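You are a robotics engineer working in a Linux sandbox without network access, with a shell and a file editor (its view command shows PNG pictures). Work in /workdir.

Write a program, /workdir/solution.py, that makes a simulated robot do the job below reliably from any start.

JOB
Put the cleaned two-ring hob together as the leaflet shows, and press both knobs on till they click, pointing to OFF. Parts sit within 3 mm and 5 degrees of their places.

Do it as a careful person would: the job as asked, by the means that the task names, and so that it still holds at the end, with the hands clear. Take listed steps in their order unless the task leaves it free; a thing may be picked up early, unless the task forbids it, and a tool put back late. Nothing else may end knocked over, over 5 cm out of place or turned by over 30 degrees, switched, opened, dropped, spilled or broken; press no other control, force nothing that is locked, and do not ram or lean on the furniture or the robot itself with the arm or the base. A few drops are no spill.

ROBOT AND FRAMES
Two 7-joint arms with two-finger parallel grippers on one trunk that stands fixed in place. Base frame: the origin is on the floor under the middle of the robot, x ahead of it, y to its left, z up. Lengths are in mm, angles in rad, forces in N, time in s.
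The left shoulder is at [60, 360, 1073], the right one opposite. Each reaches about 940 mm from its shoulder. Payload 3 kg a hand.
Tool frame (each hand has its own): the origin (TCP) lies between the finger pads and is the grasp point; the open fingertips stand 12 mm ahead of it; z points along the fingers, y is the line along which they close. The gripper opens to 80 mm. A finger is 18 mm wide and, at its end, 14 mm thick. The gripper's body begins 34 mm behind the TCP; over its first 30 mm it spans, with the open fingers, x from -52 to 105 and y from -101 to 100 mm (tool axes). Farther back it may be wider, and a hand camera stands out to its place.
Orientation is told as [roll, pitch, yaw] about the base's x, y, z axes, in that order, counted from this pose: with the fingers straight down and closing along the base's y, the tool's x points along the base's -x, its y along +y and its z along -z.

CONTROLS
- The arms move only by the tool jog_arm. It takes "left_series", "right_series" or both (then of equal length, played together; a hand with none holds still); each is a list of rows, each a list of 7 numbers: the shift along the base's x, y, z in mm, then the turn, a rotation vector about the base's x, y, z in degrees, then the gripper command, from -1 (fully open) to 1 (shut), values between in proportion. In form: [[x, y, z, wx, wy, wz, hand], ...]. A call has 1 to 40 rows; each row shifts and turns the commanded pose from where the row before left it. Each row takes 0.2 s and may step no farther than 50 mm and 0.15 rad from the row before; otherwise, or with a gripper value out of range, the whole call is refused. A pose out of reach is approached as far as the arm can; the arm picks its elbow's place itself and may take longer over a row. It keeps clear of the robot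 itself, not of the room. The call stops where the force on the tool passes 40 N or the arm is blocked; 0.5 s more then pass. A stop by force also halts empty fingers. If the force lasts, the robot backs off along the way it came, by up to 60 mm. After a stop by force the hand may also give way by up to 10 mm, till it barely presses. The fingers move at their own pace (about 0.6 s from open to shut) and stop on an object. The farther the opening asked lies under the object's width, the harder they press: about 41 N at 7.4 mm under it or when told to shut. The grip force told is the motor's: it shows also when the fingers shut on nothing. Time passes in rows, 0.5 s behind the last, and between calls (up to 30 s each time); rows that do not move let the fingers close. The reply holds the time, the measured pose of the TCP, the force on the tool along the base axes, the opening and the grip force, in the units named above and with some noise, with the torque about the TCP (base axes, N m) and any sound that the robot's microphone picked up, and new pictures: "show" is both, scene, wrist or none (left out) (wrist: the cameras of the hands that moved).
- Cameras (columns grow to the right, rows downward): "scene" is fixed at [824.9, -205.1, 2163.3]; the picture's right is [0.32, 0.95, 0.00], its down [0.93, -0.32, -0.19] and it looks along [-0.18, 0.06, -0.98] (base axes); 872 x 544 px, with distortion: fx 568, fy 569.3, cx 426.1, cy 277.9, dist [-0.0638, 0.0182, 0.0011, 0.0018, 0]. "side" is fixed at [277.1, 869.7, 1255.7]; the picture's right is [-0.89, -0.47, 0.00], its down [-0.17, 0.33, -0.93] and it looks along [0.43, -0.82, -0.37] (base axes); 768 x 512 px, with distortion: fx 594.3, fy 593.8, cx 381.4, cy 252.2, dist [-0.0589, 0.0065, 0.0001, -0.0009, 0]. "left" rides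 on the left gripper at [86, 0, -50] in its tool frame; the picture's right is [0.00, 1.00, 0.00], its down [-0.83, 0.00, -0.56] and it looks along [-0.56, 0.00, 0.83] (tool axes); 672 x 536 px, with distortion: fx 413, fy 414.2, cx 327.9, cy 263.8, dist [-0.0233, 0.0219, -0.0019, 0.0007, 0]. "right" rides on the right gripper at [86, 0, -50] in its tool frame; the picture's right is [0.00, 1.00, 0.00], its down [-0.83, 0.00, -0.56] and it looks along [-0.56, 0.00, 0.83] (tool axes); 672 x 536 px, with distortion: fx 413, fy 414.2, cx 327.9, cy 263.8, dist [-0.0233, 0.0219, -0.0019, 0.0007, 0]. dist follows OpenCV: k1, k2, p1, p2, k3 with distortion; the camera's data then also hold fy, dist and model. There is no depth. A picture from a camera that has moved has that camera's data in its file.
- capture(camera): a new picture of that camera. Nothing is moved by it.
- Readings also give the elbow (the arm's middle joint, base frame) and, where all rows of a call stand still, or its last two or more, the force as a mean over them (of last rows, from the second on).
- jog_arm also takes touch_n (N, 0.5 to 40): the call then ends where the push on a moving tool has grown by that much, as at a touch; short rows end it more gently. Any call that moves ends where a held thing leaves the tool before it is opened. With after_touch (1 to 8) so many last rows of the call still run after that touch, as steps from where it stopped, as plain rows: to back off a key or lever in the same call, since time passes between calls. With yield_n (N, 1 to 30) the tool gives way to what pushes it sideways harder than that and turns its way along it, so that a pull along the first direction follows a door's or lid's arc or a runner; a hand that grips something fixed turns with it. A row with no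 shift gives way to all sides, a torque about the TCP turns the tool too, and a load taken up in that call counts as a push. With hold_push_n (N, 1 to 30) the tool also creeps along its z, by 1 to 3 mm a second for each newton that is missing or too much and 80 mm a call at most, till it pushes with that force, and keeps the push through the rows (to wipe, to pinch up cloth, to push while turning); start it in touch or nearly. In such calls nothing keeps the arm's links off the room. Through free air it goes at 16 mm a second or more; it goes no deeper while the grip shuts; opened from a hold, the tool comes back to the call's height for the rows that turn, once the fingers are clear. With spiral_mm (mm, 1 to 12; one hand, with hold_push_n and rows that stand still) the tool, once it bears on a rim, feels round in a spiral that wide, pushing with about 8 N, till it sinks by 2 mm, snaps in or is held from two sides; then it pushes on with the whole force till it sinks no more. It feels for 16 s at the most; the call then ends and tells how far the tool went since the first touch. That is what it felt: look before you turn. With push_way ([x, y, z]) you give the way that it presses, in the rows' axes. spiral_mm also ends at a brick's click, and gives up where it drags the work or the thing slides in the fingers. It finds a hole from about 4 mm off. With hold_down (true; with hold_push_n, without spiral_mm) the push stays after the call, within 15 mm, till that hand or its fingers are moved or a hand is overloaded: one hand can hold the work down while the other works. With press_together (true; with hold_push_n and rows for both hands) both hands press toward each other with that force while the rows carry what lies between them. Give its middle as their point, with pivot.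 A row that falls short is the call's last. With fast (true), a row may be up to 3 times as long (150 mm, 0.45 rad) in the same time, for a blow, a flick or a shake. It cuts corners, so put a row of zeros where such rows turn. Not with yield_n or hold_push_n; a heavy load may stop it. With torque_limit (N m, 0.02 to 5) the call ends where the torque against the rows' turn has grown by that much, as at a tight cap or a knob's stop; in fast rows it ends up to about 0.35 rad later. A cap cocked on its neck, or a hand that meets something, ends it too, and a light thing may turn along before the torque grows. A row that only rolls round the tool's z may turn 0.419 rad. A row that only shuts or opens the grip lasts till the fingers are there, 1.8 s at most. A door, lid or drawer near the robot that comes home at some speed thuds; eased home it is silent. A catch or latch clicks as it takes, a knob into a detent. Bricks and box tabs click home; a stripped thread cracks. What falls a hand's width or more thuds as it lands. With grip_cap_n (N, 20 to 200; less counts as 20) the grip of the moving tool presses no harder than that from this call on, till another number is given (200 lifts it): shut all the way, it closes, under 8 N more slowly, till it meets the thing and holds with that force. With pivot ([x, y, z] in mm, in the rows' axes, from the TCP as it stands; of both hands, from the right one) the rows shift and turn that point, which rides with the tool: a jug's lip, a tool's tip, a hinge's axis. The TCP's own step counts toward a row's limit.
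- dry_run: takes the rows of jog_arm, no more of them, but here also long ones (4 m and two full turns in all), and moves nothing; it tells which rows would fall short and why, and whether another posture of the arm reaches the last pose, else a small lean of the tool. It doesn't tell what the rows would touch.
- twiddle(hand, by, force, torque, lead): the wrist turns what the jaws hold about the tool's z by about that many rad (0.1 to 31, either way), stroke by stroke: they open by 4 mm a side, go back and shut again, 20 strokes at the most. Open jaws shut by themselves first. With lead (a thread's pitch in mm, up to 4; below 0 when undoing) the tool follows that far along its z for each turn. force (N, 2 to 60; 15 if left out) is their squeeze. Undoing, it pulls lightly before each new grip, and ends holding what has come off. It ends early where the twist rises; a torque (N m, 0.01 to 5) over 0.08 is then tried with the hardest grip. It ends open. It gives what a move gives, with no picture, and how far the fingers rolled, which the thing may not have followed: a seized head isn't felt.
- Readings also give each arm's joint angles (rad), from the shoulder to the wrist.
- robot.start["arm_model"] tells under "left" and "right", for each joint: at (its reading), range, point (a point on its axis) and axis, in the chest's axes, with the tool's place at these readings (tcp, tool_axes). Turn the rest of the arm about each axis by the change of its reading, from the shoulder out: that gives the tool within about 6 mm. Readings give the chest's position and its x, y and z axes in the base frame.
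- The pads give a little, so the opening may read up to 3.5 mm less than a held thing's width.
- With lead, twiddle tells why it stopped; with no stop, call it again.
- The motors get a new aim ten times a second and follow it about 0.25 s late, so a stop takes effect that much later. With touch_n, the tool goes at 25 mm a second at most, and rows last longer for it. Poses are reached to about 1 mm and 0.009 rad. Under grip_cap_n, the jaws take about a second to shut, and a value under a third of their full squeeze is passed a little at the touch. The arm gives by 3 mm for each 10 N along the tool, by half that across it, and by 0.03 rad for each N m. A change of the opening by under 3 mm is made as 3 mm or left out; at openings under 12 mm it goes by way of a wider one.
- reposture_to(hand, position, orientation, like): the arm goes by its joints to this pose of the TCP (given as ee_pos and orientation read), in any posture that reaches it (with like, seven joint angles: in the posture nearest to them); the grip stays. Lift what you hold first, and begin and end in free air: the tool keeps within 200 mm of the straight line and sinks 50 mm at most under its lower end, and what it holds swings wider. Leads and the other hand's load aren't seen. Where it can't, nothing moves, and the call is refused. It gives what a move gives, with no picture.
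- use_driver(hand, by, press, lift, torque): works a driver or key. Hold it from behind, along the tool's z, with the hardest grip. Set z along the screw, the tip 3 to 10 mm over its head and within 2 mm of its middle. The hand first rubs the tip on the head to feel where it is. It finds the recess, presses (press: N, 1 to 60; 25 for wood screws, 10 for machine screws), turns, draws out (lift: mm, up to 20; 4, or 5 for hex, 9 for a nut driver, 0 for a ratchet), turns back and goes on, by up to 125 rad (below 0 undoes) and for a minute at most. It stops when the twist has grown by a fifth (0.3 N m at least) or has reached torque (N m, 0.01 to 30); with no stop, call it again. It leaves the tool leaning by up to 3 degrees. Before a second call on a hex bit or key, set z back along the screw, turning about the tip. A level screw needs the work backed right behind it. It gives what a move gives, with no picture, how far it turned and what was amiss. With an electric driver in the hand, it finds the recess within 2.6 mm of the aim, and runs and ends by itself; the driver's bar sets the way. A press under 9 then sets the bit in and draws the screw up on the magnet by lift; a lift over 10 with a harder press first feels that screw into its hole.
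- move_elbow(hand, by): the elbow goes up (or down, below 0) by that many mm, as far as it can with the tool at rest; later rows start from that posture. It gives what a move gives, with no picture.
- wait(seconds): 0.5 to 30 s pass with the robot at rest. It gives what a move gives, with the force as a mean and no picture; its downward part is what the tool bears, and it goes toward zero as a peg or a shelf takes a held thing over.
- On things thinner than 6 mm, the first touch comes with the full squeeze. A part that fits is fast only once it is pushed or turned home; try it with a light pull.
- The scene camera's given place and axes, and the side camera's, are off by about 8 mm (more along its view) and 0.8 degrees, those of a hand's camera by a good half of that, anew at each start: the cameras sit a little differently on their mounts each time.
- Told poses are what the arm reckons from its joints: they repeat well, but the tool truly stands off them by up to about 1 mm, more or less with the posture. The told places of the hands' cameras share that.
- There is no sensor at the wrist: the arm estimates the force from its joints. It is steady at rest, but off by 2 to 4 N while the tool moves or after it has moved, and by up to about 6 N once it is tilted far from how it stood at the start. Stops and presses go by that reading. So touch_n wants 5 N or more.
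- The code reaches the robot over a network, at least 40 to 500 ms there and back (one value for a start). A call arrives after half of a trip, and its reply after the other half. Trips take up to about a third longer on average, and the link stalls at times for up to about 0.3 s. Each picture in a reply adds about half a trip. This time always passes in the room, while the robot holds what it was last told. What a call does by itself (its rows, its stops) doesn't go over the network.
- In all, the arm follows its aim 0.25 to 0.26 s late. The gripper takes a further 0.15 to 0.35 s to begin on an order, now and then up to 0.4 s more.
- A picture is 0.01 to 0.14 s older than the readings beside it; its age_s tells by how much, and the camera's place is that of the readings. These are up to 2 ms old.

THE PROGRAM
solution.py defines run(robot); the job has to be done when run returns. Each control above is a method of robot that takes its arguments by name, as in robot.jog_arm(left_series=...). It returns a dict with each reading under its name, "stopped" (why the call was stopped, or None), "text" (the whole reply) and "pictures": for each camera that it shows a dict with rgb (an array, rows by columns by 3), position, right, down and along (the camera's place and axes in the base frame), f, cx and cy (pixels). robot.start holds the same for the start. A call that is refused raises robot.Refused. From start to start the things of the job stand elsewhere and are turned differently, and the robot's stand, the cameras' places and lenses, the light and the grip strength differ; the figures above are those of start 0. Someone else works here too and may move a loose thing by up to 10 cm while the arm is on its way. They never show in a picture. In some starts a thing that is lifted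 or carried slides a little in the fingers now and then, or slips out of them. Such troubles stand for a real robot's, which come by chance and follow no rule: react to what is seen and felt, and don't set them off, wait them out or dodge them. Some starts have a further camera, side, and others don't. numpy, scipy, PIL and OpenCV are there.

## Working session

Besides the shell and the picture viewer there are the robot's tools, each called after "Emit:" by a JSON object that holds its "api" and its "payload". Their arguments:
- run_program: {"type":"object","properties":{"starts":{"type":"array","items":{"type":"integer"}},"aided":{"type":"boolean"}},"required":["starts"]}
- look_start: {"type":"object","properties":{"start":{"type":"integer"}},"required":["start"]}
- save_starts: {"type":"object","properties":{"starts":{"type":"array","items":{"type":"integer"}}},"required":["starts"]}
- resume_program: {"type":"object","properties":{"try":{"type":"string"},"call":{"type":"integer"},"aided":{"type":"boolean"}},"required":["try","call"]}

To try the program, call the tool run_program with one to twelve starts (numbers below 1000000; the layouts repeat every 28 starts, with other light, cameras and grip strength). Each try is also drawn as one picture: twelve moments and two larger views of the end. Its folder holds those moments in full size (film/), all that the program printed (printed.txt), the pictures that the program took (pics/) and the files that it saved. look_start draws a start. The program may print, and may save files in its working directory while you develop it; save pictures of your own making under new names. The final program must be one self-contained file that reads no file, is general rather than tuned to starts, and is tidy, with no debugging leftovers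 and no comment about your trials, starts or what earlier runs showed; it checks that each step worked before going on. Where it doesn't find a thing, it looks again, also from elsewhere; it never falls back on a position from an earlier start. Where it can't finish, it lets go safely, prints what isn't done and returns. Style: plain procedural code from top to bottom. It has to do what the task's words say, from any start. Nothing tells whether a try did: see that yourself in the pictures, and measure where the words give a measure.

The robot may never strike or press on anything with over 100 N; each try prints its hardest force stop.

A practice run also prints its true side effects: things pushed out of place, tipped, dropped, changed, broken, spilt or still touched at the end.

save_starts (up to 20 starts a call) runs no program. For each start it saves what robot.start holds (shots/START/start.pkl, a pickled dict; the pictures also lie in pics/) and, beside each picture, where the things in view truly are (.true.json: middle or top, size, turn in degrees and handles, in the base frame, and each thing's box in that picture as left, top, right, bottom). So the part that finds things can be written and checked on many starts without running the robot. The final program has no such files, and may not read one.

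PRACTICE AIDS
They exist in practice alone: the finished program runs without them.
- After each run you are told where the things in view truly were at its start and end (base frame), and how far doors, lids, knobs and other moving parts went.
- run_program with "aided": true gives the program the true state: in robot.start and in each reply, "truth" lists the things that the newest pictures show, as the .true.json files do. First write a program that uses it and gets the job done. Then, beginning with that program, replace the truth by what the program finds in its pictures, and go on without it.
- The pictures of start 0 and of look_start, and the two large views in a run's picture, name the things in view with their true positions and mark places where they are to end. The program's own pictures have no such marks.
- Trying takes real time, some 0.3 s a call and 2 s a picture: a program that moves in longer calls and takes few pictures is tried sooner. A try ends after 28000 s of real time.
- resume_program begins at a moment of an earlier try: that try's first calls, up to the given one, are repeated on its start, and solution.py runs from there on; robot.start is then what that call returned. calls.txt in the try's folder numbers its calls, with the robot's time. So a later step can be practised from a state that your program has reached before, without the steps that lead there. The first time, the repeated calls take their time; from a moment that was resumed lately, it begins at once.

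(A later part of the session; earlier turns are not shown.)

Emit:
{"api": "run_program", "payload": {"starts": [1124,1125,1126,1127,1128,1129,1130,1131,1132,1133,1149,1161]}}

```text
start 1124: the program ran to its end; ended at 677 s after 313 calls; force stops 0; side effects: none; picture: runs/042_start1124/film.png
truly, at the start (base frame, mm): large drip pan middle [831.0, 280.0, 832.0], turned -179.0 degrees; large burner head middle [597.0, -598.0, 836.0], turned -50.0 degrees; large flame ring middle [685.0, 460.0, 832.0], turned -92.0 degrees; large burner cap middle [773.0, 510.0, 830.0], turned -46.0 degrees; large pan support middle [643.0, 306.0, 861.0], turned -92.0 degrees; small drip pan middle [831.0, -455.0, 832.0], turned -90.0 degrees; small burner head middle [607.0, 525.0, 836.0], turned -7.0 degrees; small flame ring middle [721.0, -580.0, 832.0], turned 91.0 degrees; small burner cap middle [718.0, -753.0, 827.0], turned 101.0 degrees; small pan support middle [644.0, -450.0, 856.0], turned -90.0 degrees; wok ring middle [842.0, -691.0, 835.0], turned -106.0 degrees; two-ring hob knob middle [776.0, 408.0, 837.0], turned -94.0 degrees; two-ring hob knob middle [853.0, -556.0, 837.0], turned 84.0 degrees; two-ring hob middle [701.0, -90.0, 875.0], turned -90.0 degrees; leaflet middle [898.0, -80.0, 1090.0], turned -90.0 degrees
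truly, at the end (base frame, mm): large drip pan middle [730.0, 51.0, 907.0], turned 166.0 degrees; large burner head middle [724.0, 50.0, 917.0], turned -90.0 degrees; large flame ring middle [729.0, 50.0, 931.0], turned -92.0 degrees; large burner cap middle [730.0, 50.0, 942.0], turned -46.0 degrees; large pan support middle [729.0, 50.0, 936.0], turned 180.0 degrees; small drip pan middle [729.0, -215.0, 907.0], turned -45.0 degrees; small burner head middle [725.0, -215.0, 917.0], turned -90.0 degrees; small flame ring middle [730.0, -215.0, 931.0], turned 106.0 degrees; small burner cap middle [730.0, -216.0, 942.0], turned 101.0 degrees; small pan support middle [730.0, -216.0, 931.0], turned -90.0 degrees; wok ring middle [730.0, 51.0, 976.0], turned -90.0 degrees; two-ring hob knob middle [601.0, -40.0, 915.0], turned -90.0 degrees; two-ring hob knob middle [601.0, -120.0, 915.0], turned -90.0 degrees; drying mat middle [741.0, 373.0, 821.0], turned -92.0 degrees; drying mat middle [750.0, -535.0, 821.0], turned -90.0 degrees
truly, parts that move: top left dish cupboard drawer slides from 0 (shut) to 308 (open) mm: 0 at the start, 0 to 0 on the way, 0 at the end; top right dish cupboard drawer slides from 0 (shut) to 308 (open) mm: 0 at the start, 0 to 0 on the way, 0 at the end; left dish cupboard door turns from 0 (shut) to 108 (open) degrees: 0 at the start, 0 to 0 on the way, 0 at the end
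The hob is put together.

start 1125: the program ran to its end; ended at 750 s after 331 calls; force stops 0; side effects: none; picture: runs/042_start1125/film.png
truly, at the start (base frame, mm): large drip pan middle [842.0, 303.0, 832.0], turned -92.0 degrees; large burner head middle [549.0, -626.0, 837.0], turned 14.0 degrees; large flame ring middle [688.0, 460.0, 832.0], turned -92.0 degrees; large burner cap middle [783.0, 456.0, 830.0], turned -92.0 degrees; large pan support middle [645.0, 307.0, 861.0], turned -92.0 degrees; small drip pan middle [831.0, -455.0, 832.0], turned -90.0 degrees; small burner head middle [590.0, 488.0, 836.0], turned 57.0 degrees; small flame ring middle [650.0, -787.0, 829.0], turned -165.0 degrees; small burner cap middle [715.0, -710.0, 829.0], turned 17.0 degrees; small pan support middle [644.0, -450.0, 856.0], turned -90.0 degrees; wok ring middle [866.0, -721.0, 834.0], turned 26.0 degrees; two-ring hob knob middle [913.0, 523.0, 837.0], turned -158.0 degrees; two-ring hob knob middle [705.0, -605.0, 837.0], turned 139.0 degrees; two-ring hob middle [701.0, -90.0, 875.0], turned -90.0 degrees; drying mat middle [744.0, 373.0, 821.0], turned -92.0 degrees; leaflet middle [898.0, -80.0, 1090.0], turned -90.0 degrees
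truly, at the end (base frame, mm): large drip pan middle [729.0, 50.0, 907.0], turned -153.0 degrees; large burner head middle [724.0, 50.0, 917.0], turned -91.0 degrees; large flame ring middle [730.0, 50.0, 931.0], turned -137.0 degrees; large burner cap middle [730.0, 50.0, 942.0], turned -98.0 degrees; large pan support middle [730.0, 50.0, 936.0], turned -90.0 degrees; small drip pan middle [730.0, -215.0, 907.0], turned -74.0 degrees; small burner head middle [725.0, -215.0, 917.0], turned -90.0 degrees; small flame ring middle [730.0, -215.0, 931.0], turned -165.0 degrees; small burner cap middle [730.0, -214.0, 942.0], turned -58.0 degrees; small pan support middle [731.0, -214.0, 931.0], turned 0.0 degrees; wok ring middle [730.0, 51.0, 976.0], turned 27.0 degrees; two-ring hob knob middle [601.0, -40.0, 915.0], turned -90.0 degrees; two-ring hob knob middle [601.0, -120.0, 915.0], turned -90.0 degrees; drying mat middle [744.0, 373.0, 821.0], turned -92.0 degrees; drying mat middle [750.0, -534.0, 821.0], turned -90.0 degrees
truly, parts that move: top left dish cupboard drawer slides from 0 (shut) to 308 (open) mm: 0 at the start, 0 to 0 on the way, 0 at the end; top right dish cupboard drawer slides from 0 (shut) to 308 (open) mm: 0 at the start, 0 to 0 on the way, 0 at the end; left dish cupboard door turns from 0 (shut) to 108 (open) degrees: 0 at the start, 0 to 0 on the way, 0 at the end; right dish cupboard door turns from 0 (shut) to 108 (open) degrees: 0 at the start, 0 to 0 on the way, 0 at the end
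left knob: the left hand did not get where it was to go (out of reach)
The hob is put together.

start 1126: the program ran to its end; ended at 687 s after 315 calls; force stops 0; side effects: none; picture: runs/042_start1126/film.png
truly, at the start (base frame, mm): large drip pan middle [854.0, 315.0, 832.0], turned -90.0 degrees; large burner head middle [578.0, -578.0, 836.0], turned -95.0 degrees; large flame ring middle [695.0, 466.0, 832.0], turned -90.0 degrees; large burner cap middle [777.0, 519.0, 830.0], turned -25.0 degrees; large pan support middle [657.0, 311.0, 861.0], turned -90.0 degrees; small drip pan middle [831.0, -455.0, 832.0], turned -90.0 degrees; small burner head middle [591.0, 461.0, 836.0], turned 136.0 degrees; small flame ring middle [725.0, -642.0, 832.0], turned -156.0 degrees; small burner cap middle [637.0, -775.0, 827.0], turned -126.0 degrees; small pan support middle [644.0, -450.0, 856.0], turned -90.0 degrees; wok ring middle [859.0, -643.0, 835.0], turned 156.0 degrees; two-ring hob knob middle [918.0, 504.0, 837.0], turned 9.0 degrees; two-ring hob knob middle [656.0, -694.0, 837.0], turned -116.0 degrees; leaflet middle [898.0, -80.0, 1090.0], turned -90.0 degrees; drying mat middle [754.0, 381.0, 821.0], turned -90.0 degrees; two-ring hob middle [701.0, -90.0, 875.0], turned -90.0 degrees
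truly, at the end (base frame, mm): large drip pan middle [729.0, 51.0, 907.0], turned -151.0 degrees; large burner head middle [724.0, 50.0, 917.0], turned -90.0 degrees; large flame ring middle [730.0, 50.0, 931.0], turned -90.0 degrees; large burner cap middle [729.0, 50.0, 942.0], turned -25.0 degrees; large pan support middle [729.0, 50.0, 936.0], turned 0.0 degrees; small drip pan middle [729.0, -215.0, 907.0], turned -45.0 degrees; small burner head middle [725.0, -215.0, 917.0], turned -90.0 degrees; small flame ring middle [729.0, -215.0, 931.0], turned -156.0 degrees; small burner cap middle [729.0, -214.0, 942.0], turned -125.0 degrees; small pan support middle [730.0, -215.0, 931.0], turned -90.0 degrees; wok ring middle [729.0, 50.0, 976.0], turned 156.0 degrees; two-ring hob knob middle [601.0, -40.0, 915.0], turned -90.0 degrees; two-ring hob knob middle [601.0, -120.0, 915.0], turned -90.0 degrees; drying mat middle [754.0, 381.0, 821.0], turned -90.0 degrees; drying mat middle [751.0, -535.0, 821.0], turned -90.0 degrees
truly, parts that move: top left dish cupboard drawer slides from 0 (shut) to 308 (open) mm: 0 at the start, 0 to 0 on the way, 0 at the end; top right dish cupboard drawer slides from 0 (shut) to 308 (open) mm: 0 at the start, 0 to 0 on the way, 0 at the end; left dish cupboard door turns from 0 (shut) to 108 (open) degrees: 0 at the start, 0 to 0 on the way, 0 at the end; right dish cupboard door turns from 0 (shut) to 108 (open) degrees: 0 at the start, 0 to 0 on the way, 0 at the end
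The hob is put together.

start 1127: the program ran to its end; ended at 654 s after 309 calls; force stops 0; side effects: none; picture: runs/042_start1127/film.png
truly, at the start (base frame, mm): large drip pan middle [845.0, 300.0, 832.0], turned -91.0 degrees; large burner head middle [584.0, -629.0, 836.0], turned 21.0 degrees; large flame ring middle [692.0, 440.0, 832.0], turned -162.0 degrees; large burner cap middle [796.0, 472.0, 830.0], turned -34.0 degrees; large pan support middle [647.0, 299.0, 861.0], turned -91.0 degrees; small drip pan middle [846.0, -507.0, 832.0], turned -93.0 degrees; small burner head middle [601.0, 514.0, 836.0], turned 75.0 degrees; small flame ring middle [730.0, -778.0, 829.0], turned 135.0 degrees; small burner cap middle [569.0, -737.0, 829.0], turned 77.0 degrees; small pan support middle [639.0, -478.0, 856.0], turned -88.0 degrees; wok ring middle [870.0, -710.0, 835.0], turned -96.0 degrees; two-ring hob knob middle [892.0, 453.0, 837.0], turned -146.0 degrees; two-ring hob knob middle [698.0, -613.0, 837.0], turned 38.0 degrees; drying mat middle [745.0, 367.0, 821.0], turned -91.0 degrees; two-ring hob middle [701.0, -90.0, 875.0], turned -90.0 degrees; leaflet middle [898.0, -80.0, 1090.0], turned -90.0 degrees
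truly, at the end (base frame, mm): large drip pan middle [730.0, 49.0, 907.0], turned -151.0 degrees; large burner head middle [724.0, 50.0, 917.0], turned -89.0 degrees; large flame ring middle [730.0, 50.0, 931.0], turned -102.0 degrees; large burner cap middle [730.0, 50.0, 942.0], turned -34.0 degrees; large pan support middle [730.0, 50.0, 936.0], turned -90.0 degrees; small drip pan middle [729.0, -215.0, 907.0], turned -63.0 degrees; small burner head middle [725.0, -216.0, 917.0], turned -90.0 degrees; small flame ring middle [730.0, -215.0, 931.0], turned 135.0 degrees; small burner cap middle [729.0, -215.0, 942.0], turned 2.0 degrees; small pan support middle [730.0, -216.0, 931.0], turned -90.0 degrees; wok ring middle [729.0, 50.0, 976.0], turned -96.0 degrees; two-ring hob knob middle [601.0, -40.0, 915.0], turned -90.0 degrees; two-ring hob knob middle [601.0, -120.0, 915.0], turned -90.0 degrees; drying mat middle [745.0, 367.0, 821.0], turned -91.0 degrees; drying mat middle [747.0, -559.0, 821.0], turned -88.0 degrees
truly, parts that move: top right dish cupboard drawer slides from 0 (shut) to 308 (open) mm: 0 at the start, 0 to 0 on the way, 0 at the end; top left dish cupboard drawer slides from 0 (shut) to 308 (open) mm: 0 at the start, 0 to 0 on the way, 0 at the end; left dish cupboard door turns from 0 (shut) to 108 (open) degrees: 0 at the start, 0 to 0 on the way, 0 at the end; right dish cupboard door turns from 0 (shut) to 108 (open) degrees: 0 at the start, 0 to 0 on the way, 0 at the end
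The hob is put together.

start 1128: the program ran to its end; ended at 772 s after 338 calls; force stops 0; side effects: none; picture: runs/042_start1128/film.png
truly, at the start (base frame, mm): large drip pan middle [852.0, 302.0, 832.0], turned -91.0 degrees; large burner head middle [574.0, -613.0, 836.0], turned 95.0 degrees; large flame ring middle [694.0, 454.0, 832.0], turned -91.0 degrees; large burner cap middle [843.0, 501.0, 830.0], turned 76.0 degrees; large pan support middle [655.0, 299.0, 861.0], turned -91.0 degrees; small drip pan middle [814.0, -446.0, 832.0], turned 90.0 degrees; small burner head middle [600.0, 447.0, 836.0], turned -51.0 degrees; small flame ring middle [894.0, -599.0, 832.0], turned 170.0 degrees; small burner cap middle [598.0, -698.0, 830.0], turned 2.0 degrees; small pan support middle [644.0, -450.0, 856.0], turned -90.0 degrees; wok ring middle [851.0, -725.0, 834.0], turned 85.0 degrees; two-ring hob knob middle [929.0, 521.0, 837.0], turned 17.0 degrees; two-ring hob knob middle [711.0, -746.0, 834.0], turned 47.0 degrees; two-ring hob middle [701.0, -90.0, 875.0], turned -90.0 degrees; leaflet middle [898.0, -80.0, 1090.0], turned -90.0 degrees; drying mat middle [752.0, 368.0, 821.0], turned -91.0 degrees
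truly, at the end (base frame, mm): large drip pan middle [730.0, 50.0, 907.0], turned -151.0 degrees; large burner head middle [724.0, 51.0, 917.0], turned -89.0 degrees; large flame ring middle [729.0, 50.0, 931.0], turned -65.0 degrees; large burner cap middle [729.0, 50.0, 942.0], turned 76.0 degrees; large pan support middle [730.0, 50.0, 936.0], turned -90.0 degrees; small drip pan middle [729.0, -215.0, 907.0], turned 90.0 degrees; small burner head middle [725.0, -215.0, 917.0], turned -89.0 degrees; small flame ring middle [729.0, -215.0, 931.0], turned 168.0 degrees; small burner cap middle [729.0, -215.0, 942.0], turned 2.0 degrees; small pan support middle [729.0, -216.0, 931.0], turned -180.0 degrees; wok ring middle [729.0, 50.0, 976.0], turned 84.0 degrees; two-ring hob knob middle [601.0, -40.0, 915.0], turned -90.0 degrees; two-ring hob knob middle [601.0, -120.0, 915.0], turned -90.0 degrees; drying mat middle [752.0, 368.0, 821.0], turned -91.0 degrees; drying mat middle [750.0, -535.0, 821.0], turned -90.0 degrees
truly, parts that move: top left dish cupboard drawer slides from 0 (shut) to 308 (open) mm: 0 at the start, 0 to 0 on the way, 0 at the end; top right dish cupboard drawer slides from 0 (shut) to 308 (open) mm: 0 at the start, 0 to 0 on the way, 0 at the end; left dish cupboard door turns from 0 (shut) to 108 (open) degrees: 0 at the start, 0 to 0 on the way, 0 at the end
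small flame ring: the small flame ring has slipped out of the hand
The hob is put together.

start 1129: the program ran to its end; ended at 821 s after 363 calls; force stops 0; side effects: none; picture: runs/042_start1129/film.png
truly, at the start (base frame, mm): large drip pan middle [851.0, 255.0, 832.0], turned -90.0 degrees; large burner head middle [565.0, -628.0, 836.0], turned -168.0 degrees; large flame ring middle [909.0, 389.0, 832.0], turned 90.0 degrees; large burner cap middle [786.0, 405.0, 830.0], turned -90.0 degrees; large pan support middle [654.0, 250.0, 861.0], turned -90.0 degrees; small drip pan middle [831.0, -505.0, 832.0], turned -90.0 degrees; small burner head middle [613.0, 415.0, 836.0], turned -72.0 degrees; small flame ring middle [688.0, -619.0, 832.0], turned 95.0 degrees; small burner cap middle [636.0, -742.0, 830.0], turned -55.0 degrees; small pan support middle [644.0, -500.0, 856.0], turned -90.0 degrees; wok ring middle [881.0, -690.0, 835.0], turned 91.0 degrees; two-ring hob knob middle [921.0, 478.0, 837.0], turned 160.0 degrees; two-ring hob knob middle [654.0, -827.0, 834.0], turned 2.0 degrees; drying mat middle [750.0, 320.0, 821.0], turned -90.0 degrees; two-ring hob middle [701.0, -140.0, 875.0], turned -90.0 degrees; leaflet middle [898.0, -130.0, 1090.0], turned -90.0 degrees
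truly, at the end (base frame, mm): large drip pan middle [730.0, 0.0, 907.0], turned -146.0 degrees; large burner head middle [724.0, -1.0, 917.0], turned -90.0 degrees; large flame ring middle [730.0, 0.0, 931.0], turned 90.0 degrees; large burner cap middle [730.0, 0.0, 942.0], turned -90.0 degrees; large pan support middle [729.0, 0.0, 936.0], turned -90.0 degrees; small drip pan middle [729.0, -265.0, 907.0], turned -45.0 degrees; small burner head middle [724.0, -265.0, 917.0], turned -90.0 degrees; small flame ring middle [730.0, -265.0, 931.0], turned 140.0 degrees; small burner cap middle [729.0, -265.0, 942.0], turned -55.0 degrees; small pan support middle [729.0, -265.0, 931.0], turned 180.0 degrees; wok ring middle [730.0, -1.0, 976.0], turned 31.0 degrees; two-ring hob knob middle [601.0, -90.0, 915.0], turned -90.0 degrees; two-ring hob knob middle [601.0, -170.0, 915.0], turned -90.0 degrees; drying mat middle [751.0, 319.0, 821.0], turned -90.0 degrees; drying mat middle [750.0, -585.0, 821.0], turned -90.0 degrees; two-ring hob middle [701.0, -140.0, 875.0], turned -90.0 degrees
truly, parts that move: top left dish cupboard drawer slides from 0 (shut) to 308 (open) mm: 0 at the start, 0 to 0 on the way, 0 at the end; top right dish cupboard drawer slides from 0 (shut) to 308 (open) mm: 0 at the start, 0 to 0 on the way, 0 at the end; right dish cupboard door turns from 0 (shut) to 108 (open) degrees: 0 at the start, 0 to 0 on the way, 0 at the end
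small burner head: the small burner head has slipped out of the hand
large pan support: the large pan support has slipped out of the hand
The hob is put together.

start 1130: the program ran to its end; ended at 694 s after 331 calls; force stops 0; side effects: none; picture: runs/042_start1130/film.png
truly, at the start (base frame, mm): large drip pan middle [851.0, 205.0, 832.0], turned -90.0 degrees; large burner head middle [599.0, -705.0, 836.0], turned -51.0 degrees; large flame ring middle [685.0, 408.0, 832.0], turned -85.0 degrees; large burner cap middle [775.0, 408.0, 830.0], turned 13.0 degrees; large pan support middle [654.0, 200.0, 861.0], turned -90.0 degrees; small drip pan middle [834.0, -564.0, 832.0], turned -91.0 degrees; small burner head middle [601.0, 389.0, 836.0], turned 92.0 degrees; small flame ring middle [742.0, -683.0, 832.0], turned 2.0 degrees; small burner cap middle [743.0, -849.0, 827.0], turned -61.0 degrees; small pan support middle [647.0, -557.0, 856.0], turned -91.0 degrees; wok ring middle [863.0, -725.0, 835.0], turned -1.0 degrees; two-ring hob knob middle [923.0, 428.0, 837.0], turned 170.0 degrees; two-ring hob knob middle [613.0, -858.0, 834.0], turned -159.0 degrees; two-ring hob middle [701.0, -190.0, 875.0], turned -90.0 degrees; leaflet middle [898.0, -180.0, 1090.0], turned -90.0 degrees
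truly, at the end (base frame, mm): large drip pan middle [730.0, -50.0, 907.0], turned -150.0 degrees; large burner head middle [725.0, -50.0, 917.0], turned -90.0 degrees; large flame ring middle [730.0, -50.0, 931.0], turned -85.0 degrees; large burner cap middle [729.0, -51.0, 942.0], turned 13.0 degrees; large pan support middle [730.0, -50.0, 936.0], turned -90.0 degrees; small drip pan middle [729.0, -314.0, 907.0], turned -46.0 degrees; small burner head middle [724.0, -314.0, 917.0], turned -91.0 degrees; small flame ring middle [729.0, -315.0, 931.0], turned 1.0 degrees; small burner cap middle [730.0, -316.0, 942.0], turned -31.0 degrees; small pan support middle [730.0, -316.0, 931.0], turned 180.0 degrees; wok ring middle [730.0, -51.0, 976.0], turned -76.0 degrees; two-ring hob knob middle [601.0, -140.0, 915.0], turned -90.0 degrees; two-ring hob knob middle [601.0, -220.0, 915.0], turned -90.0 degrees; two-ring hob middle [701.0, -190.0, 875.0], turned -90.0 degrees; drying mat middle [751.0, 269.0, 821.0], turned -90.0 degrees; drying mat middle [752.0, -643.0, 821.0], turned -91.0 degrees
truly, parts that move: top left dish cupboard drawer slides from 0 (shut) to 308 (open) mm: 0 at the start, 0 to 0 on the way, 0 at the end; top right dish cupboard drawer slides from 0 (shut) to 308 (open) mm: 0 at the start, 0 to 0 on the way, 0 at the end; right dish cupboard door turns from 0 (shut) to 108 (open) degrees: 0 at the start, 0 to 0 on the way, 0 at the end
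The hob is put together.

start 1131: the program ran to its end; ended at 714 s after 301 calls; force stops 0; side effects: none; picture: runs/042_start1131/film.png
truly, at the start (base frame, mm): large drip pan middle [851.0, 305.0, 832.0], turned -90.0 degrees; large burner head middle [597.0, -598.0, 836.0], turned -50.0 degrees; large flame ring middle [691.0, 455.0, 832.0], turned -90.0 degrees; large burner cap middle [786.0, 455.0, 830.0], turned -90.0 degrees; large pan support middle [654.0, 300.0, 861.0], turned -90.0 degrees; small drip pan middle [831.0, -455.0, 832.0], turned -90.0 degrees; small burner head middle [593.0, 481.0, 836.0], turned 7.0 degrees; small flame ring middle [751.0, -594.0, 832.0], turned 118.0 degrees; small burner cap middle [660.0, -750.0, 827.0], turned 63.0 degrees; small pan support middle [644.0, -450.0, 856.0], turned -90.0 degrees; wok ring middle [873.0, -665.0, 835.0], turned 91.0 degrees; two-ring hob knob middle [702.0, 519.0, 837.0], turned 97.0 degrees; two-ring hob knob middle [582.0, -748.0, 834.0], turned 121.0 degrees; two-ring hob middle [701.0, -90.0, 875.0], turned -90.0 degrees; drying mat middle [750.0, 370.0, 821.0], turned -90.0 degrees; leaflet middle [898.0, -80.0, 1090.0], turned -90.0 degrees
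truly, at the end (base frame, mm): large drip pan middle [730.0, 50.0, 907.0], turned -149.0 degrees; large burner head middle [724.0, 49.0, 917.0], turned -90.0 degrees; large flame ring middle [730.0, 49.0, 931.0], turned -150.0 degrees; large burner cap middle [729.0, 50.0, 942.0], turned -90.0 degrees; large pan support middle [729.0, 50.0, 936.0], turned 0.0 degrees; small drip pan middle [729.0, -215.0, 907.0], turned -45.0 degrees; small burner head middle [724.0, -215.0, 917.0], turned -90.0 degrees; small flame ring middle [729.0, -215.0, 931.0], turned 118.0 degrees; small burner cap middle [730.0, -215.0, 942.0], turned 63.0 degrees; small pan support middle [730.0, -215.0, 931.0], turned -90.0 degrees; wok ring middle [729.0, 50.0, 976.0], turned 91.0 degrees; two-ring hob knob middle [601.0, -40.0, 915.0], turned -90.0 degrees; two-ring hob knob middle [601.0, -120.0, 915.0], turned -90.0 degrees; drying mat middle [750.0, 370.0, 821.0], turned -90.0 degrees; drying mat middle [750.0, -535.0, 821.0], turned -90.0 degrees
truly, parts that move: top left dish cupboard drawer slides from 0 (shut) to 308 (open) mm: 0 at the start, 0 to 0 on the way, 0 at the end; top right dish cupboard drawer slides from 0 (shut) to 308 (open) mm: 0 at the start, 0 to 0 on the way, 0 at the end; left dish cupboard door turns from 0 (shut) to 108 (open) degrees: 0 at the start, 0 to 0 on the way, 0 at the end; right dish cupboard door turns from 0 (shut) to 108 (open) degrees: 0 at the start, 0 to 0 on the way, 0 at the end
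The hob is put together.

start 1132: the program ran to its end; ended at 662 s after 308 calls; force stops 0; side effects: none; picture: runs/042_start1132/film.png
truly, at the start (base frame, mm): large drip pan middle [851.0, 305.0, 832.0], turned -90.0 degrees; large burner head middle [654.0, -660.0, 836.0], turned -110.0 degrees; large flame ring middle [695.0, 508.0, 832.0], turned -156.0 degrees; large burner cap middle [846.0, 500.0, 830.0], turned 89.0 degrees; large pan support middle [654.0, 300.0, 861.0], turned -90.0 degrees; small drip pan middle [831.0, -455.0, 832.0], turned -90.0 degrees; small burner head middle [597.0, 447.0, 836.0], turned -50.0 degrees; small flame ring middle [729.0, -573.0, 832.0], turned -60.0 degrees; small burner cap middle [660.0, -778.0, 827.0], turned 58.0 degrees; small pan support middle [644.0, -450.0, 856.0], turned -90.0 degrees; wok ring middle [869.0, -620.0, 835.0], turned -83.0 degrees; two-ring hob knob middle [917.0, 428.0, 837.0], turned -74.0 degrees; two-ring hob knob middle [737.0, -771.0, 834.0], turned -96.0 degrees; two-ring hob middle [701.0, -90.0, 875.0], turned -90.0 degrees; leaflet middle [898.0, -80.0, 1090.0], turned -90.0 degrees
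truly, at the end (base frame, mm): large drip pan middle [729.0, 50.0, 907.0], turned -150.0 degrees; large burner head middle [724.0, 51.0, 917.0], turned -90.0 degrees; large flame ring middle [729.0, 50.0, 931.0], turned -156.0 degrees; large burner cap middle [729.0, 50.0, 942.0], turned 89.0 degrees; large pan support middle [729.0, 50.0, 936.0], turned -90.0 degrees; small drip pan middle [729.0, -215.0, 907.0], turned -46.0 degrees; small burner head middle [725.0, -215.0, 917.0], turned -90.0 degrees; small flame ring middle [729.0, -214.0, 931.0], turned -46.0 degrees; small burner cap middle [729.0, -215.0, 942.0], turned 58.0 degrees; small pan support middle [730.0, -215.0, 931.0], turned 180.0 degrees; wok ring middle [730.0, 50.0, 976.0], turned -84.0 degrees; two-ring hob knob middle [601.0, -40.0, 915.0], turned -90.0 degrees; two-ring hob knob middle [601.0, -120.0, 915.0], turned -90.0 degrees; drying mat middle [751.0, 370.0, 821.0], turned -90.0 degrees; drying mat middle [750.0, -535.0, 821.0], turned -90.0 degrees
truly, parts that move: top left dish cupboard drawer slides from 0 (shut) to 308 (open) mm: 0 at the start, 0 to 0 on the way, 0 at the end; top right dish cupboard drawer slides from 0 (shut) to 308 (open) mm: 0 at the start, 0 to 0 on the way, 0 at the end; left dish cupboard door turns from 0 (shut) to 108 (open) degrees: 0 at the start, 0 to 0 on the way, 0 at the end; right dish cupboard door turns from 0 (shut) to 108 (open) degrees: 0 at the start, 0 to 0 on the way, 0 at the end
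The hob is put together.

start 1133: the program ran to its end; ended at 816 s after 347 calls; force stops 0; side effects: none; picture: runs/042_start1133/film.png
truly, at the start (base frame, mm): large drip pan middle [851.0, 305.0, 832.0], turned -90.0 degrees; large burner head middle [613.0, -787.0, 833.0], turned 7.0 degrees; large flame ring middle [691.0, 455.0, 832.0], turned -90.0 degrees; large burner cap middle [786.0, 455.0, 830.0], turned -90.0 degrees; large pan support middle [654.0, 300.0, 861.0], turned -90.0 degrees; small drip pan middle [831.0, -455.0, 832.0], turned -90.0 degrees; small burner head middle [562.0, 493.0, 836.0], turned -180.0 degrees; small flame ring middle [705.0, -615.0, 832.0], turned 81.0 degrees; small burner cap middle [723.0, -695.0, 830.0], turned -49.0 degrees; small pan support middle [644.0, -450.0, 856.0], turned -90.0 degrees; wok ring middle [849.0, -704.0, 835.0], turned 11.0 degrees; two-ring hob knob middle [618.0, 479.0, 837.0], turned -179.0 degrees; two-ring hob knob middle [572.0, -706.0, 837.0], turned -160.0 degrees; two-ring hob middle [701.0, -90.0, 875.0], turned -90.0 degrees; leaflet middle [898.0, -80.0, 1090.0], turned -90.0 degrees; drying mat middle [750.0, 370.0, 821.0], turned -90.0 degrees
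truly, at the end (base frame, mm): large drip pan middle [730.0, 50.0, 907.0], turned -150.0 degrees; large burner head middle [724.0, 49.0, 917.0], turned -92.0 degrees; large flame ring middle [729.0, 48.0, 931.0], turned -68.0 degrees; large burner cap middle [729.0, 49.0, 942.0], turned -81.0 degrees; large pan support middle [729.0, 50.0, 936.0], turned -90.0 degrees; small drip pan middle [730.0, -215.0, 907.0], turned -74.0 degrees; small burner head middle [724.0, -215.0, 917.0], turned -90.0 degrees; small flame ring middle [730.0, -215.0, 931.0], turned 96.0 degrees; small burner cap middle [730.0, -215.0, 942.0], turned -49.0 degrees; small pan support middle [730.0, -215.0, 931.0], turned 0.0 degrees; wok ring middle [729.0, 50.0, 976.0], turned 15.0 degrees; two-ring hob knob middle [601.0, -40.0, 915.0], turned -90.0 degrees; two-ring hob knob middle [601.0, -120.0, 915.0], turned -90.0 degrees; drying mat middle [750.0, 370.0, 821.0], turned -90.0 degrees; drying mat middle [750.0, -535.0, 821.0], turned -90.0 degrees
truly, parts that move: top left dish cupboard drawer slides from 0 (shut) to 308 (open) mm: 0 at the start, 0 to 0 on the way, 0 at the end; top right dish cupboard drawer slides from 0 (shut) to 308 (open) mm: 0 at the start, 0 to 0 on the way, 0 at the end; right dish cupboard door turns from 0 (shut) to 108 (open) degrees: 0 at the start, 0 to 0 on the way, 0 at the end; left dish cupboard door turns from 0 (shut) to 108 (open) degrees: 0 at the start, 0 to 0 on the way, 0 at the end
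large burner cap: the large burner cap does not go down into its place
left knob: the left knob has slipped out of the hand
The hob is put together.

start 1149: the program ran to its end; ended at 656 s after 315 calls; force stops 0; side effects: none; picture: runs/042_start1149/film.png
truly, at the start (base frame, mm): large drip pan middle [840.0, 304.0, 832.0], turned -93.0 degrees; large burner head middle [603.0, -614.0, 836.0], turned 25.0 degrees; large flame ring middle [698.0, 501.0, 832.0], turned -32.0 degrees; large burner cap middle [803.0, 478.0, 830.0], turned -98.0 degrees; large pan support middle [643.0, 308.0, 861.0], turned -93.0 degrees; small drip pan middle [831.0, -479.0, 832.0], turned -90.0 degrees; small burner head middle [560.0, 480.0, 836.0], turned -172.0 degrees; small flame ring middle [653.0, -723.0, 832.0], turned 83.0 degrees; small burner cap middle [737.0, -689.0, 830.0], turned -40.0 degrees; small pan support middle [644.0, -475.0, 856.0], turned -90.0 degrees; wok ring middle [857.0, -686.0, 835.0], turned 94.0 degrees; two-ring hob knob middle [893.0, 461.0, 837.0], turned -6.0 degrees; two-ring hob knob middle [579.0, -720.0, 837.0], turned 164.0 degrees; two-ring hob middle [701.0, -90.0, 875.0], turned -90.0 degrees; leaflet middle [898.0, -80.0, 1090.0], turned -90.0 degrees; drying mat middle [742.0, 374.0, 821.0], turned -93.0 degrees
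truly, at the end (base frame, mm): large drip pan middle [730.0, 50.0, 907.0], turned -106.0 degrees; large burner head middle [724.0, 50.0, 917.0], turned -89.0 degrees; large flame ring middle [729.0, 49.0, 931.0], turned -32.0 degrees; large burner cap middle [730.0, 50.0, 942.0], turned -98.0 degrees; large pan support middle [729.0, 50.0, 936.0], turned -90.0 degrees; small drip pan middle [729.0, -214.0, 907.0], turned -45.0 degrees; small burner head middle [725.0, -215.0, 917.0], turned -90.0 degrees; small flame ring middle [729.0, -215.0, 931.0], turned 83.0 degrees; small burner cap middle [730.0, -215.0, 942.0], turned -40.0 degrees; small pan support middle [729.0, -214.0, 931.0], turned 0.0 degrees; wok ring middle [729.0, 50.0, 976.0], turned 109.0 degrees; two-ring hob knob middle [601.0, -40.0, 915.0], turned -90.0 degrees; two-ring hob knob middle [601.0, -120.0, 915.0], turned -90.0 degrees; drying mat middle [742.0, 374.0, 821.0], turned -93.0 degrees; drying mat middle [752.0, -559.0, 821.0], turned -90.0 degrees
truly, parts that move: top right dish cupboard drawer slides from 0 (shut) to 308 (open) mm: 0 at the start, 0 to 0 on the way, 0 at the end; top left dish cupboard drawer slides from 0 (shut) to 308 (open) mm: 0 at the start, 0 to 0 on the way, 0 at the end; left dish cupboard door turns from 0 (shut) to 108 (open) degrees: 0 at the start, 0 to 0 on the way, 0 at the end
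The hob is put together.

start 1161: the program ran to its end; ended at 649 s after 295 calls; force stops 0; side effects: none; picture: runs/042_start1161/film.png
truly, at the start (base frame, mm): large drip pan middle [851.0, 305.0, 832.0], turned -90.0 degrees; large burner head middle [613.0, -787.0, 833.0], turned 7.0 degrees; large flame ring middle [691.0, 455.0, 832.0], turned -90.0 degrees; large burner cap middle [786.0, 455.0, 830.0], turned -90.0 degrees; large pan support middle [654.0, 300.0, 861.0], turned -90.0 degrees; small drip pan middle [831.0, -455.0, 832.0], turned -90.0 degrees; small burner head middle [562.0, 493.0, 836.0], turned -180.0 degrees; small flame ring middle [705.0, -615.0, 832.0], turned 81.0 degrees; small burner cap middle [723.0, -695.0, 830.0], turned -49.0 degrees; small pan support middle [644.0, -450.0, 856.0], turned -90.0 degrees; wok ring middle [849.0, -704.0, 835.0], turned 11.0 degrees; two-ring hob knob middle [618.0, 479.0, 837.0], turned -179.0 degrees; two-ring hob knob middle [572.0, -706.0, 837.0], turned -160.0 degrees; leaflet middle [898.0, -80.0, 1090.0], turned -90.0 degrees; two-ring hob middle [701.0, -90.0, 875.0], turned -90.0 degrees; drying mat middle [750.0, 370.0, 821.0], turned -90.0 degrees
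truly, at the end (base frame, mm): large drip pan middle [730.0, 49.0, 907.0], turned -149.0 degrees; large burner head middle [724.0, 49.0, 917.0], turned -90.0 degrees; large flame ring middle [729.0, 50.0, 931.0], turned -60.0 degrees; large burner cap middle [729.0, 50.0, 942.0], turned -90.0 degrees; large pan support middle [730.0, 50.0, 936.0], turned -90.0 degrees; small drip pan middle [729.0, -215.0, 907.0], turned -74.0 degrees; small burner head middle [725.0, -215.0, 917.0], turned -90.0 degrees; small flame ring middle [730.0, -215.0, 931.0], turned 96.0 degrees; small burner cap middle [729.0, -214.0, 942.0], turned -49.0 degrees; small pan support middle [729.0, -215.0, 931.0], turned -90.0 degrees; wok ring middle [729.0, 50.0, 976.0], turned 11.0 degrees; two-ring hob knob middle [601.0, -40.0, 915.0], turned -90.0 degrees; two-ring hob knob middle [601.0, -120.0, 915.0], turned -90.0 degrees; drying mat middle [750.0, 370.0, 821.0], turned -90.0 degrees; drying mat middle [750.0, -535.0, 821.0], turned -90.0 degrees
truly, parts that move: top left dish cupboard drawer slides from 0 (shut) to 308 (open) mm: 0 at the start, 0 to 0 on the way, 0 at the end; top right dish cupboard drawer slides from 0 (shut) to 308 (open) mm: 0 at the start, 0 to 0 on the way, 0 at the end; right dish cupboard door turns from 0 (shut) to 108 (open) degrees: 0 at the start, 0 to 0 on the way, 0 at the end; left dish cupboard door turns from 0 (shut) to 108 (open) degrees: 0 at the start, 0 to 0 on the way, 0 at the end
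The hob is put together.
```

View /workdir/runs/042_start1133/film.png

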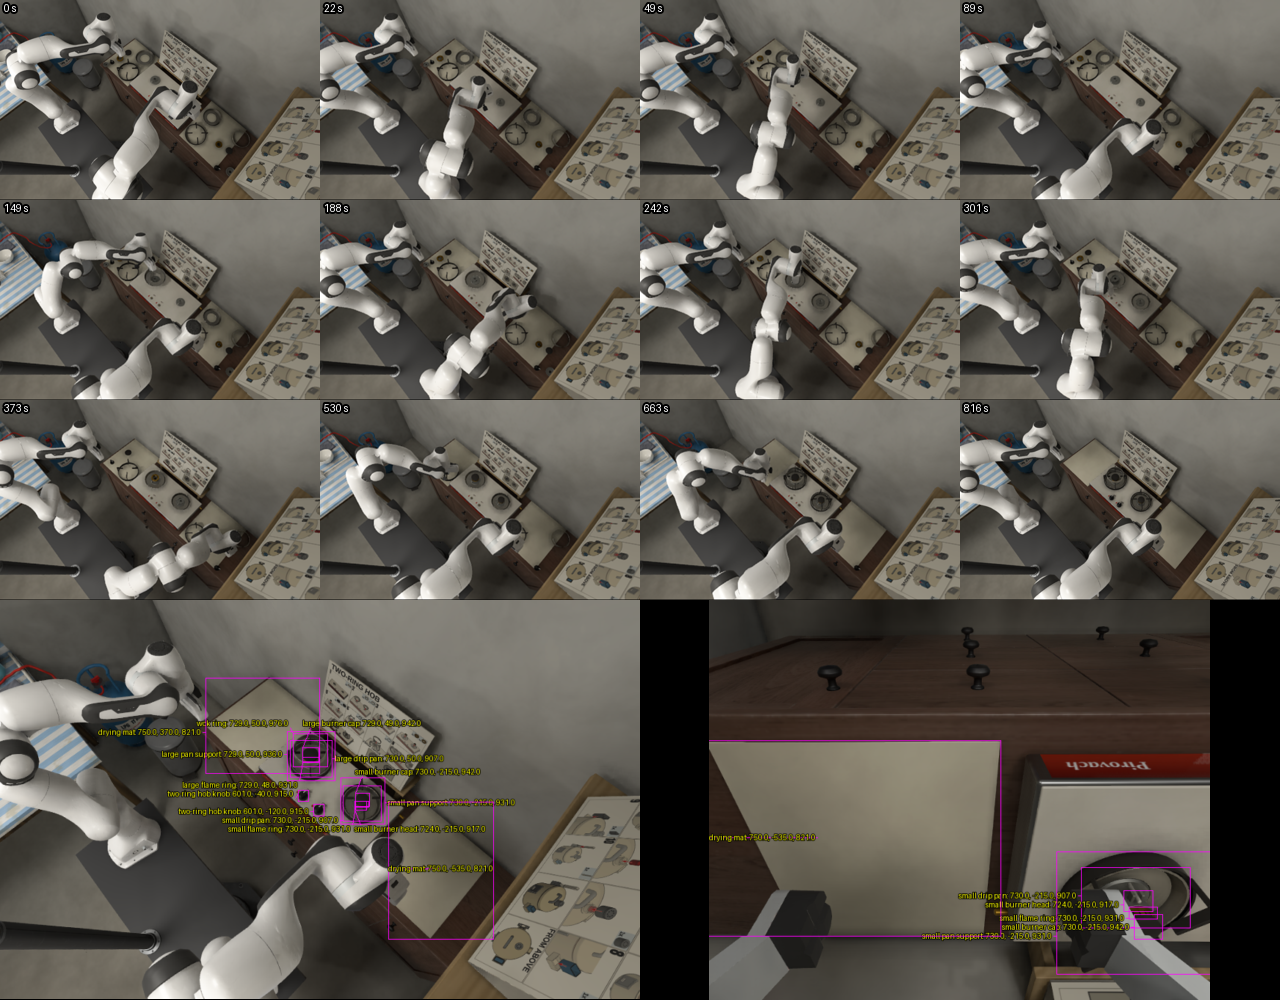

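```bash
cd /workdir; ls runs/042_start1133 runs/042_start1133/film | head -40; ls runs/042_start1133/pics | wc -l; cut -c1-220 runs/042_start1133/calls.txt | sed -n 1,12p
```

```text
runs/042_start1133:
calls.txt
film
film.png
pics
printed.txt
solution.py

runs/042_start1133/film:
00_0s.png
01_22s.png
02_49s.png
03_89s.png
04_149s.png
05_188s.png
06_242s.png
07_301s.png
08_373s.png
09_530s.png
10_663s.png
11_816s.png
208
1 0.2 s capture
2 0.6 s capture
3 2.7 s jog_arm
4 4.9 s jog_arm
5 5.1 s capture
6 5.9 s capture
7 10.8 s jog_arm
8 11.1 s capture
9 15.5 s jog_arm
10 15.8 s capture
11 22.3 s jog_arm
12 22.6 s capture
```

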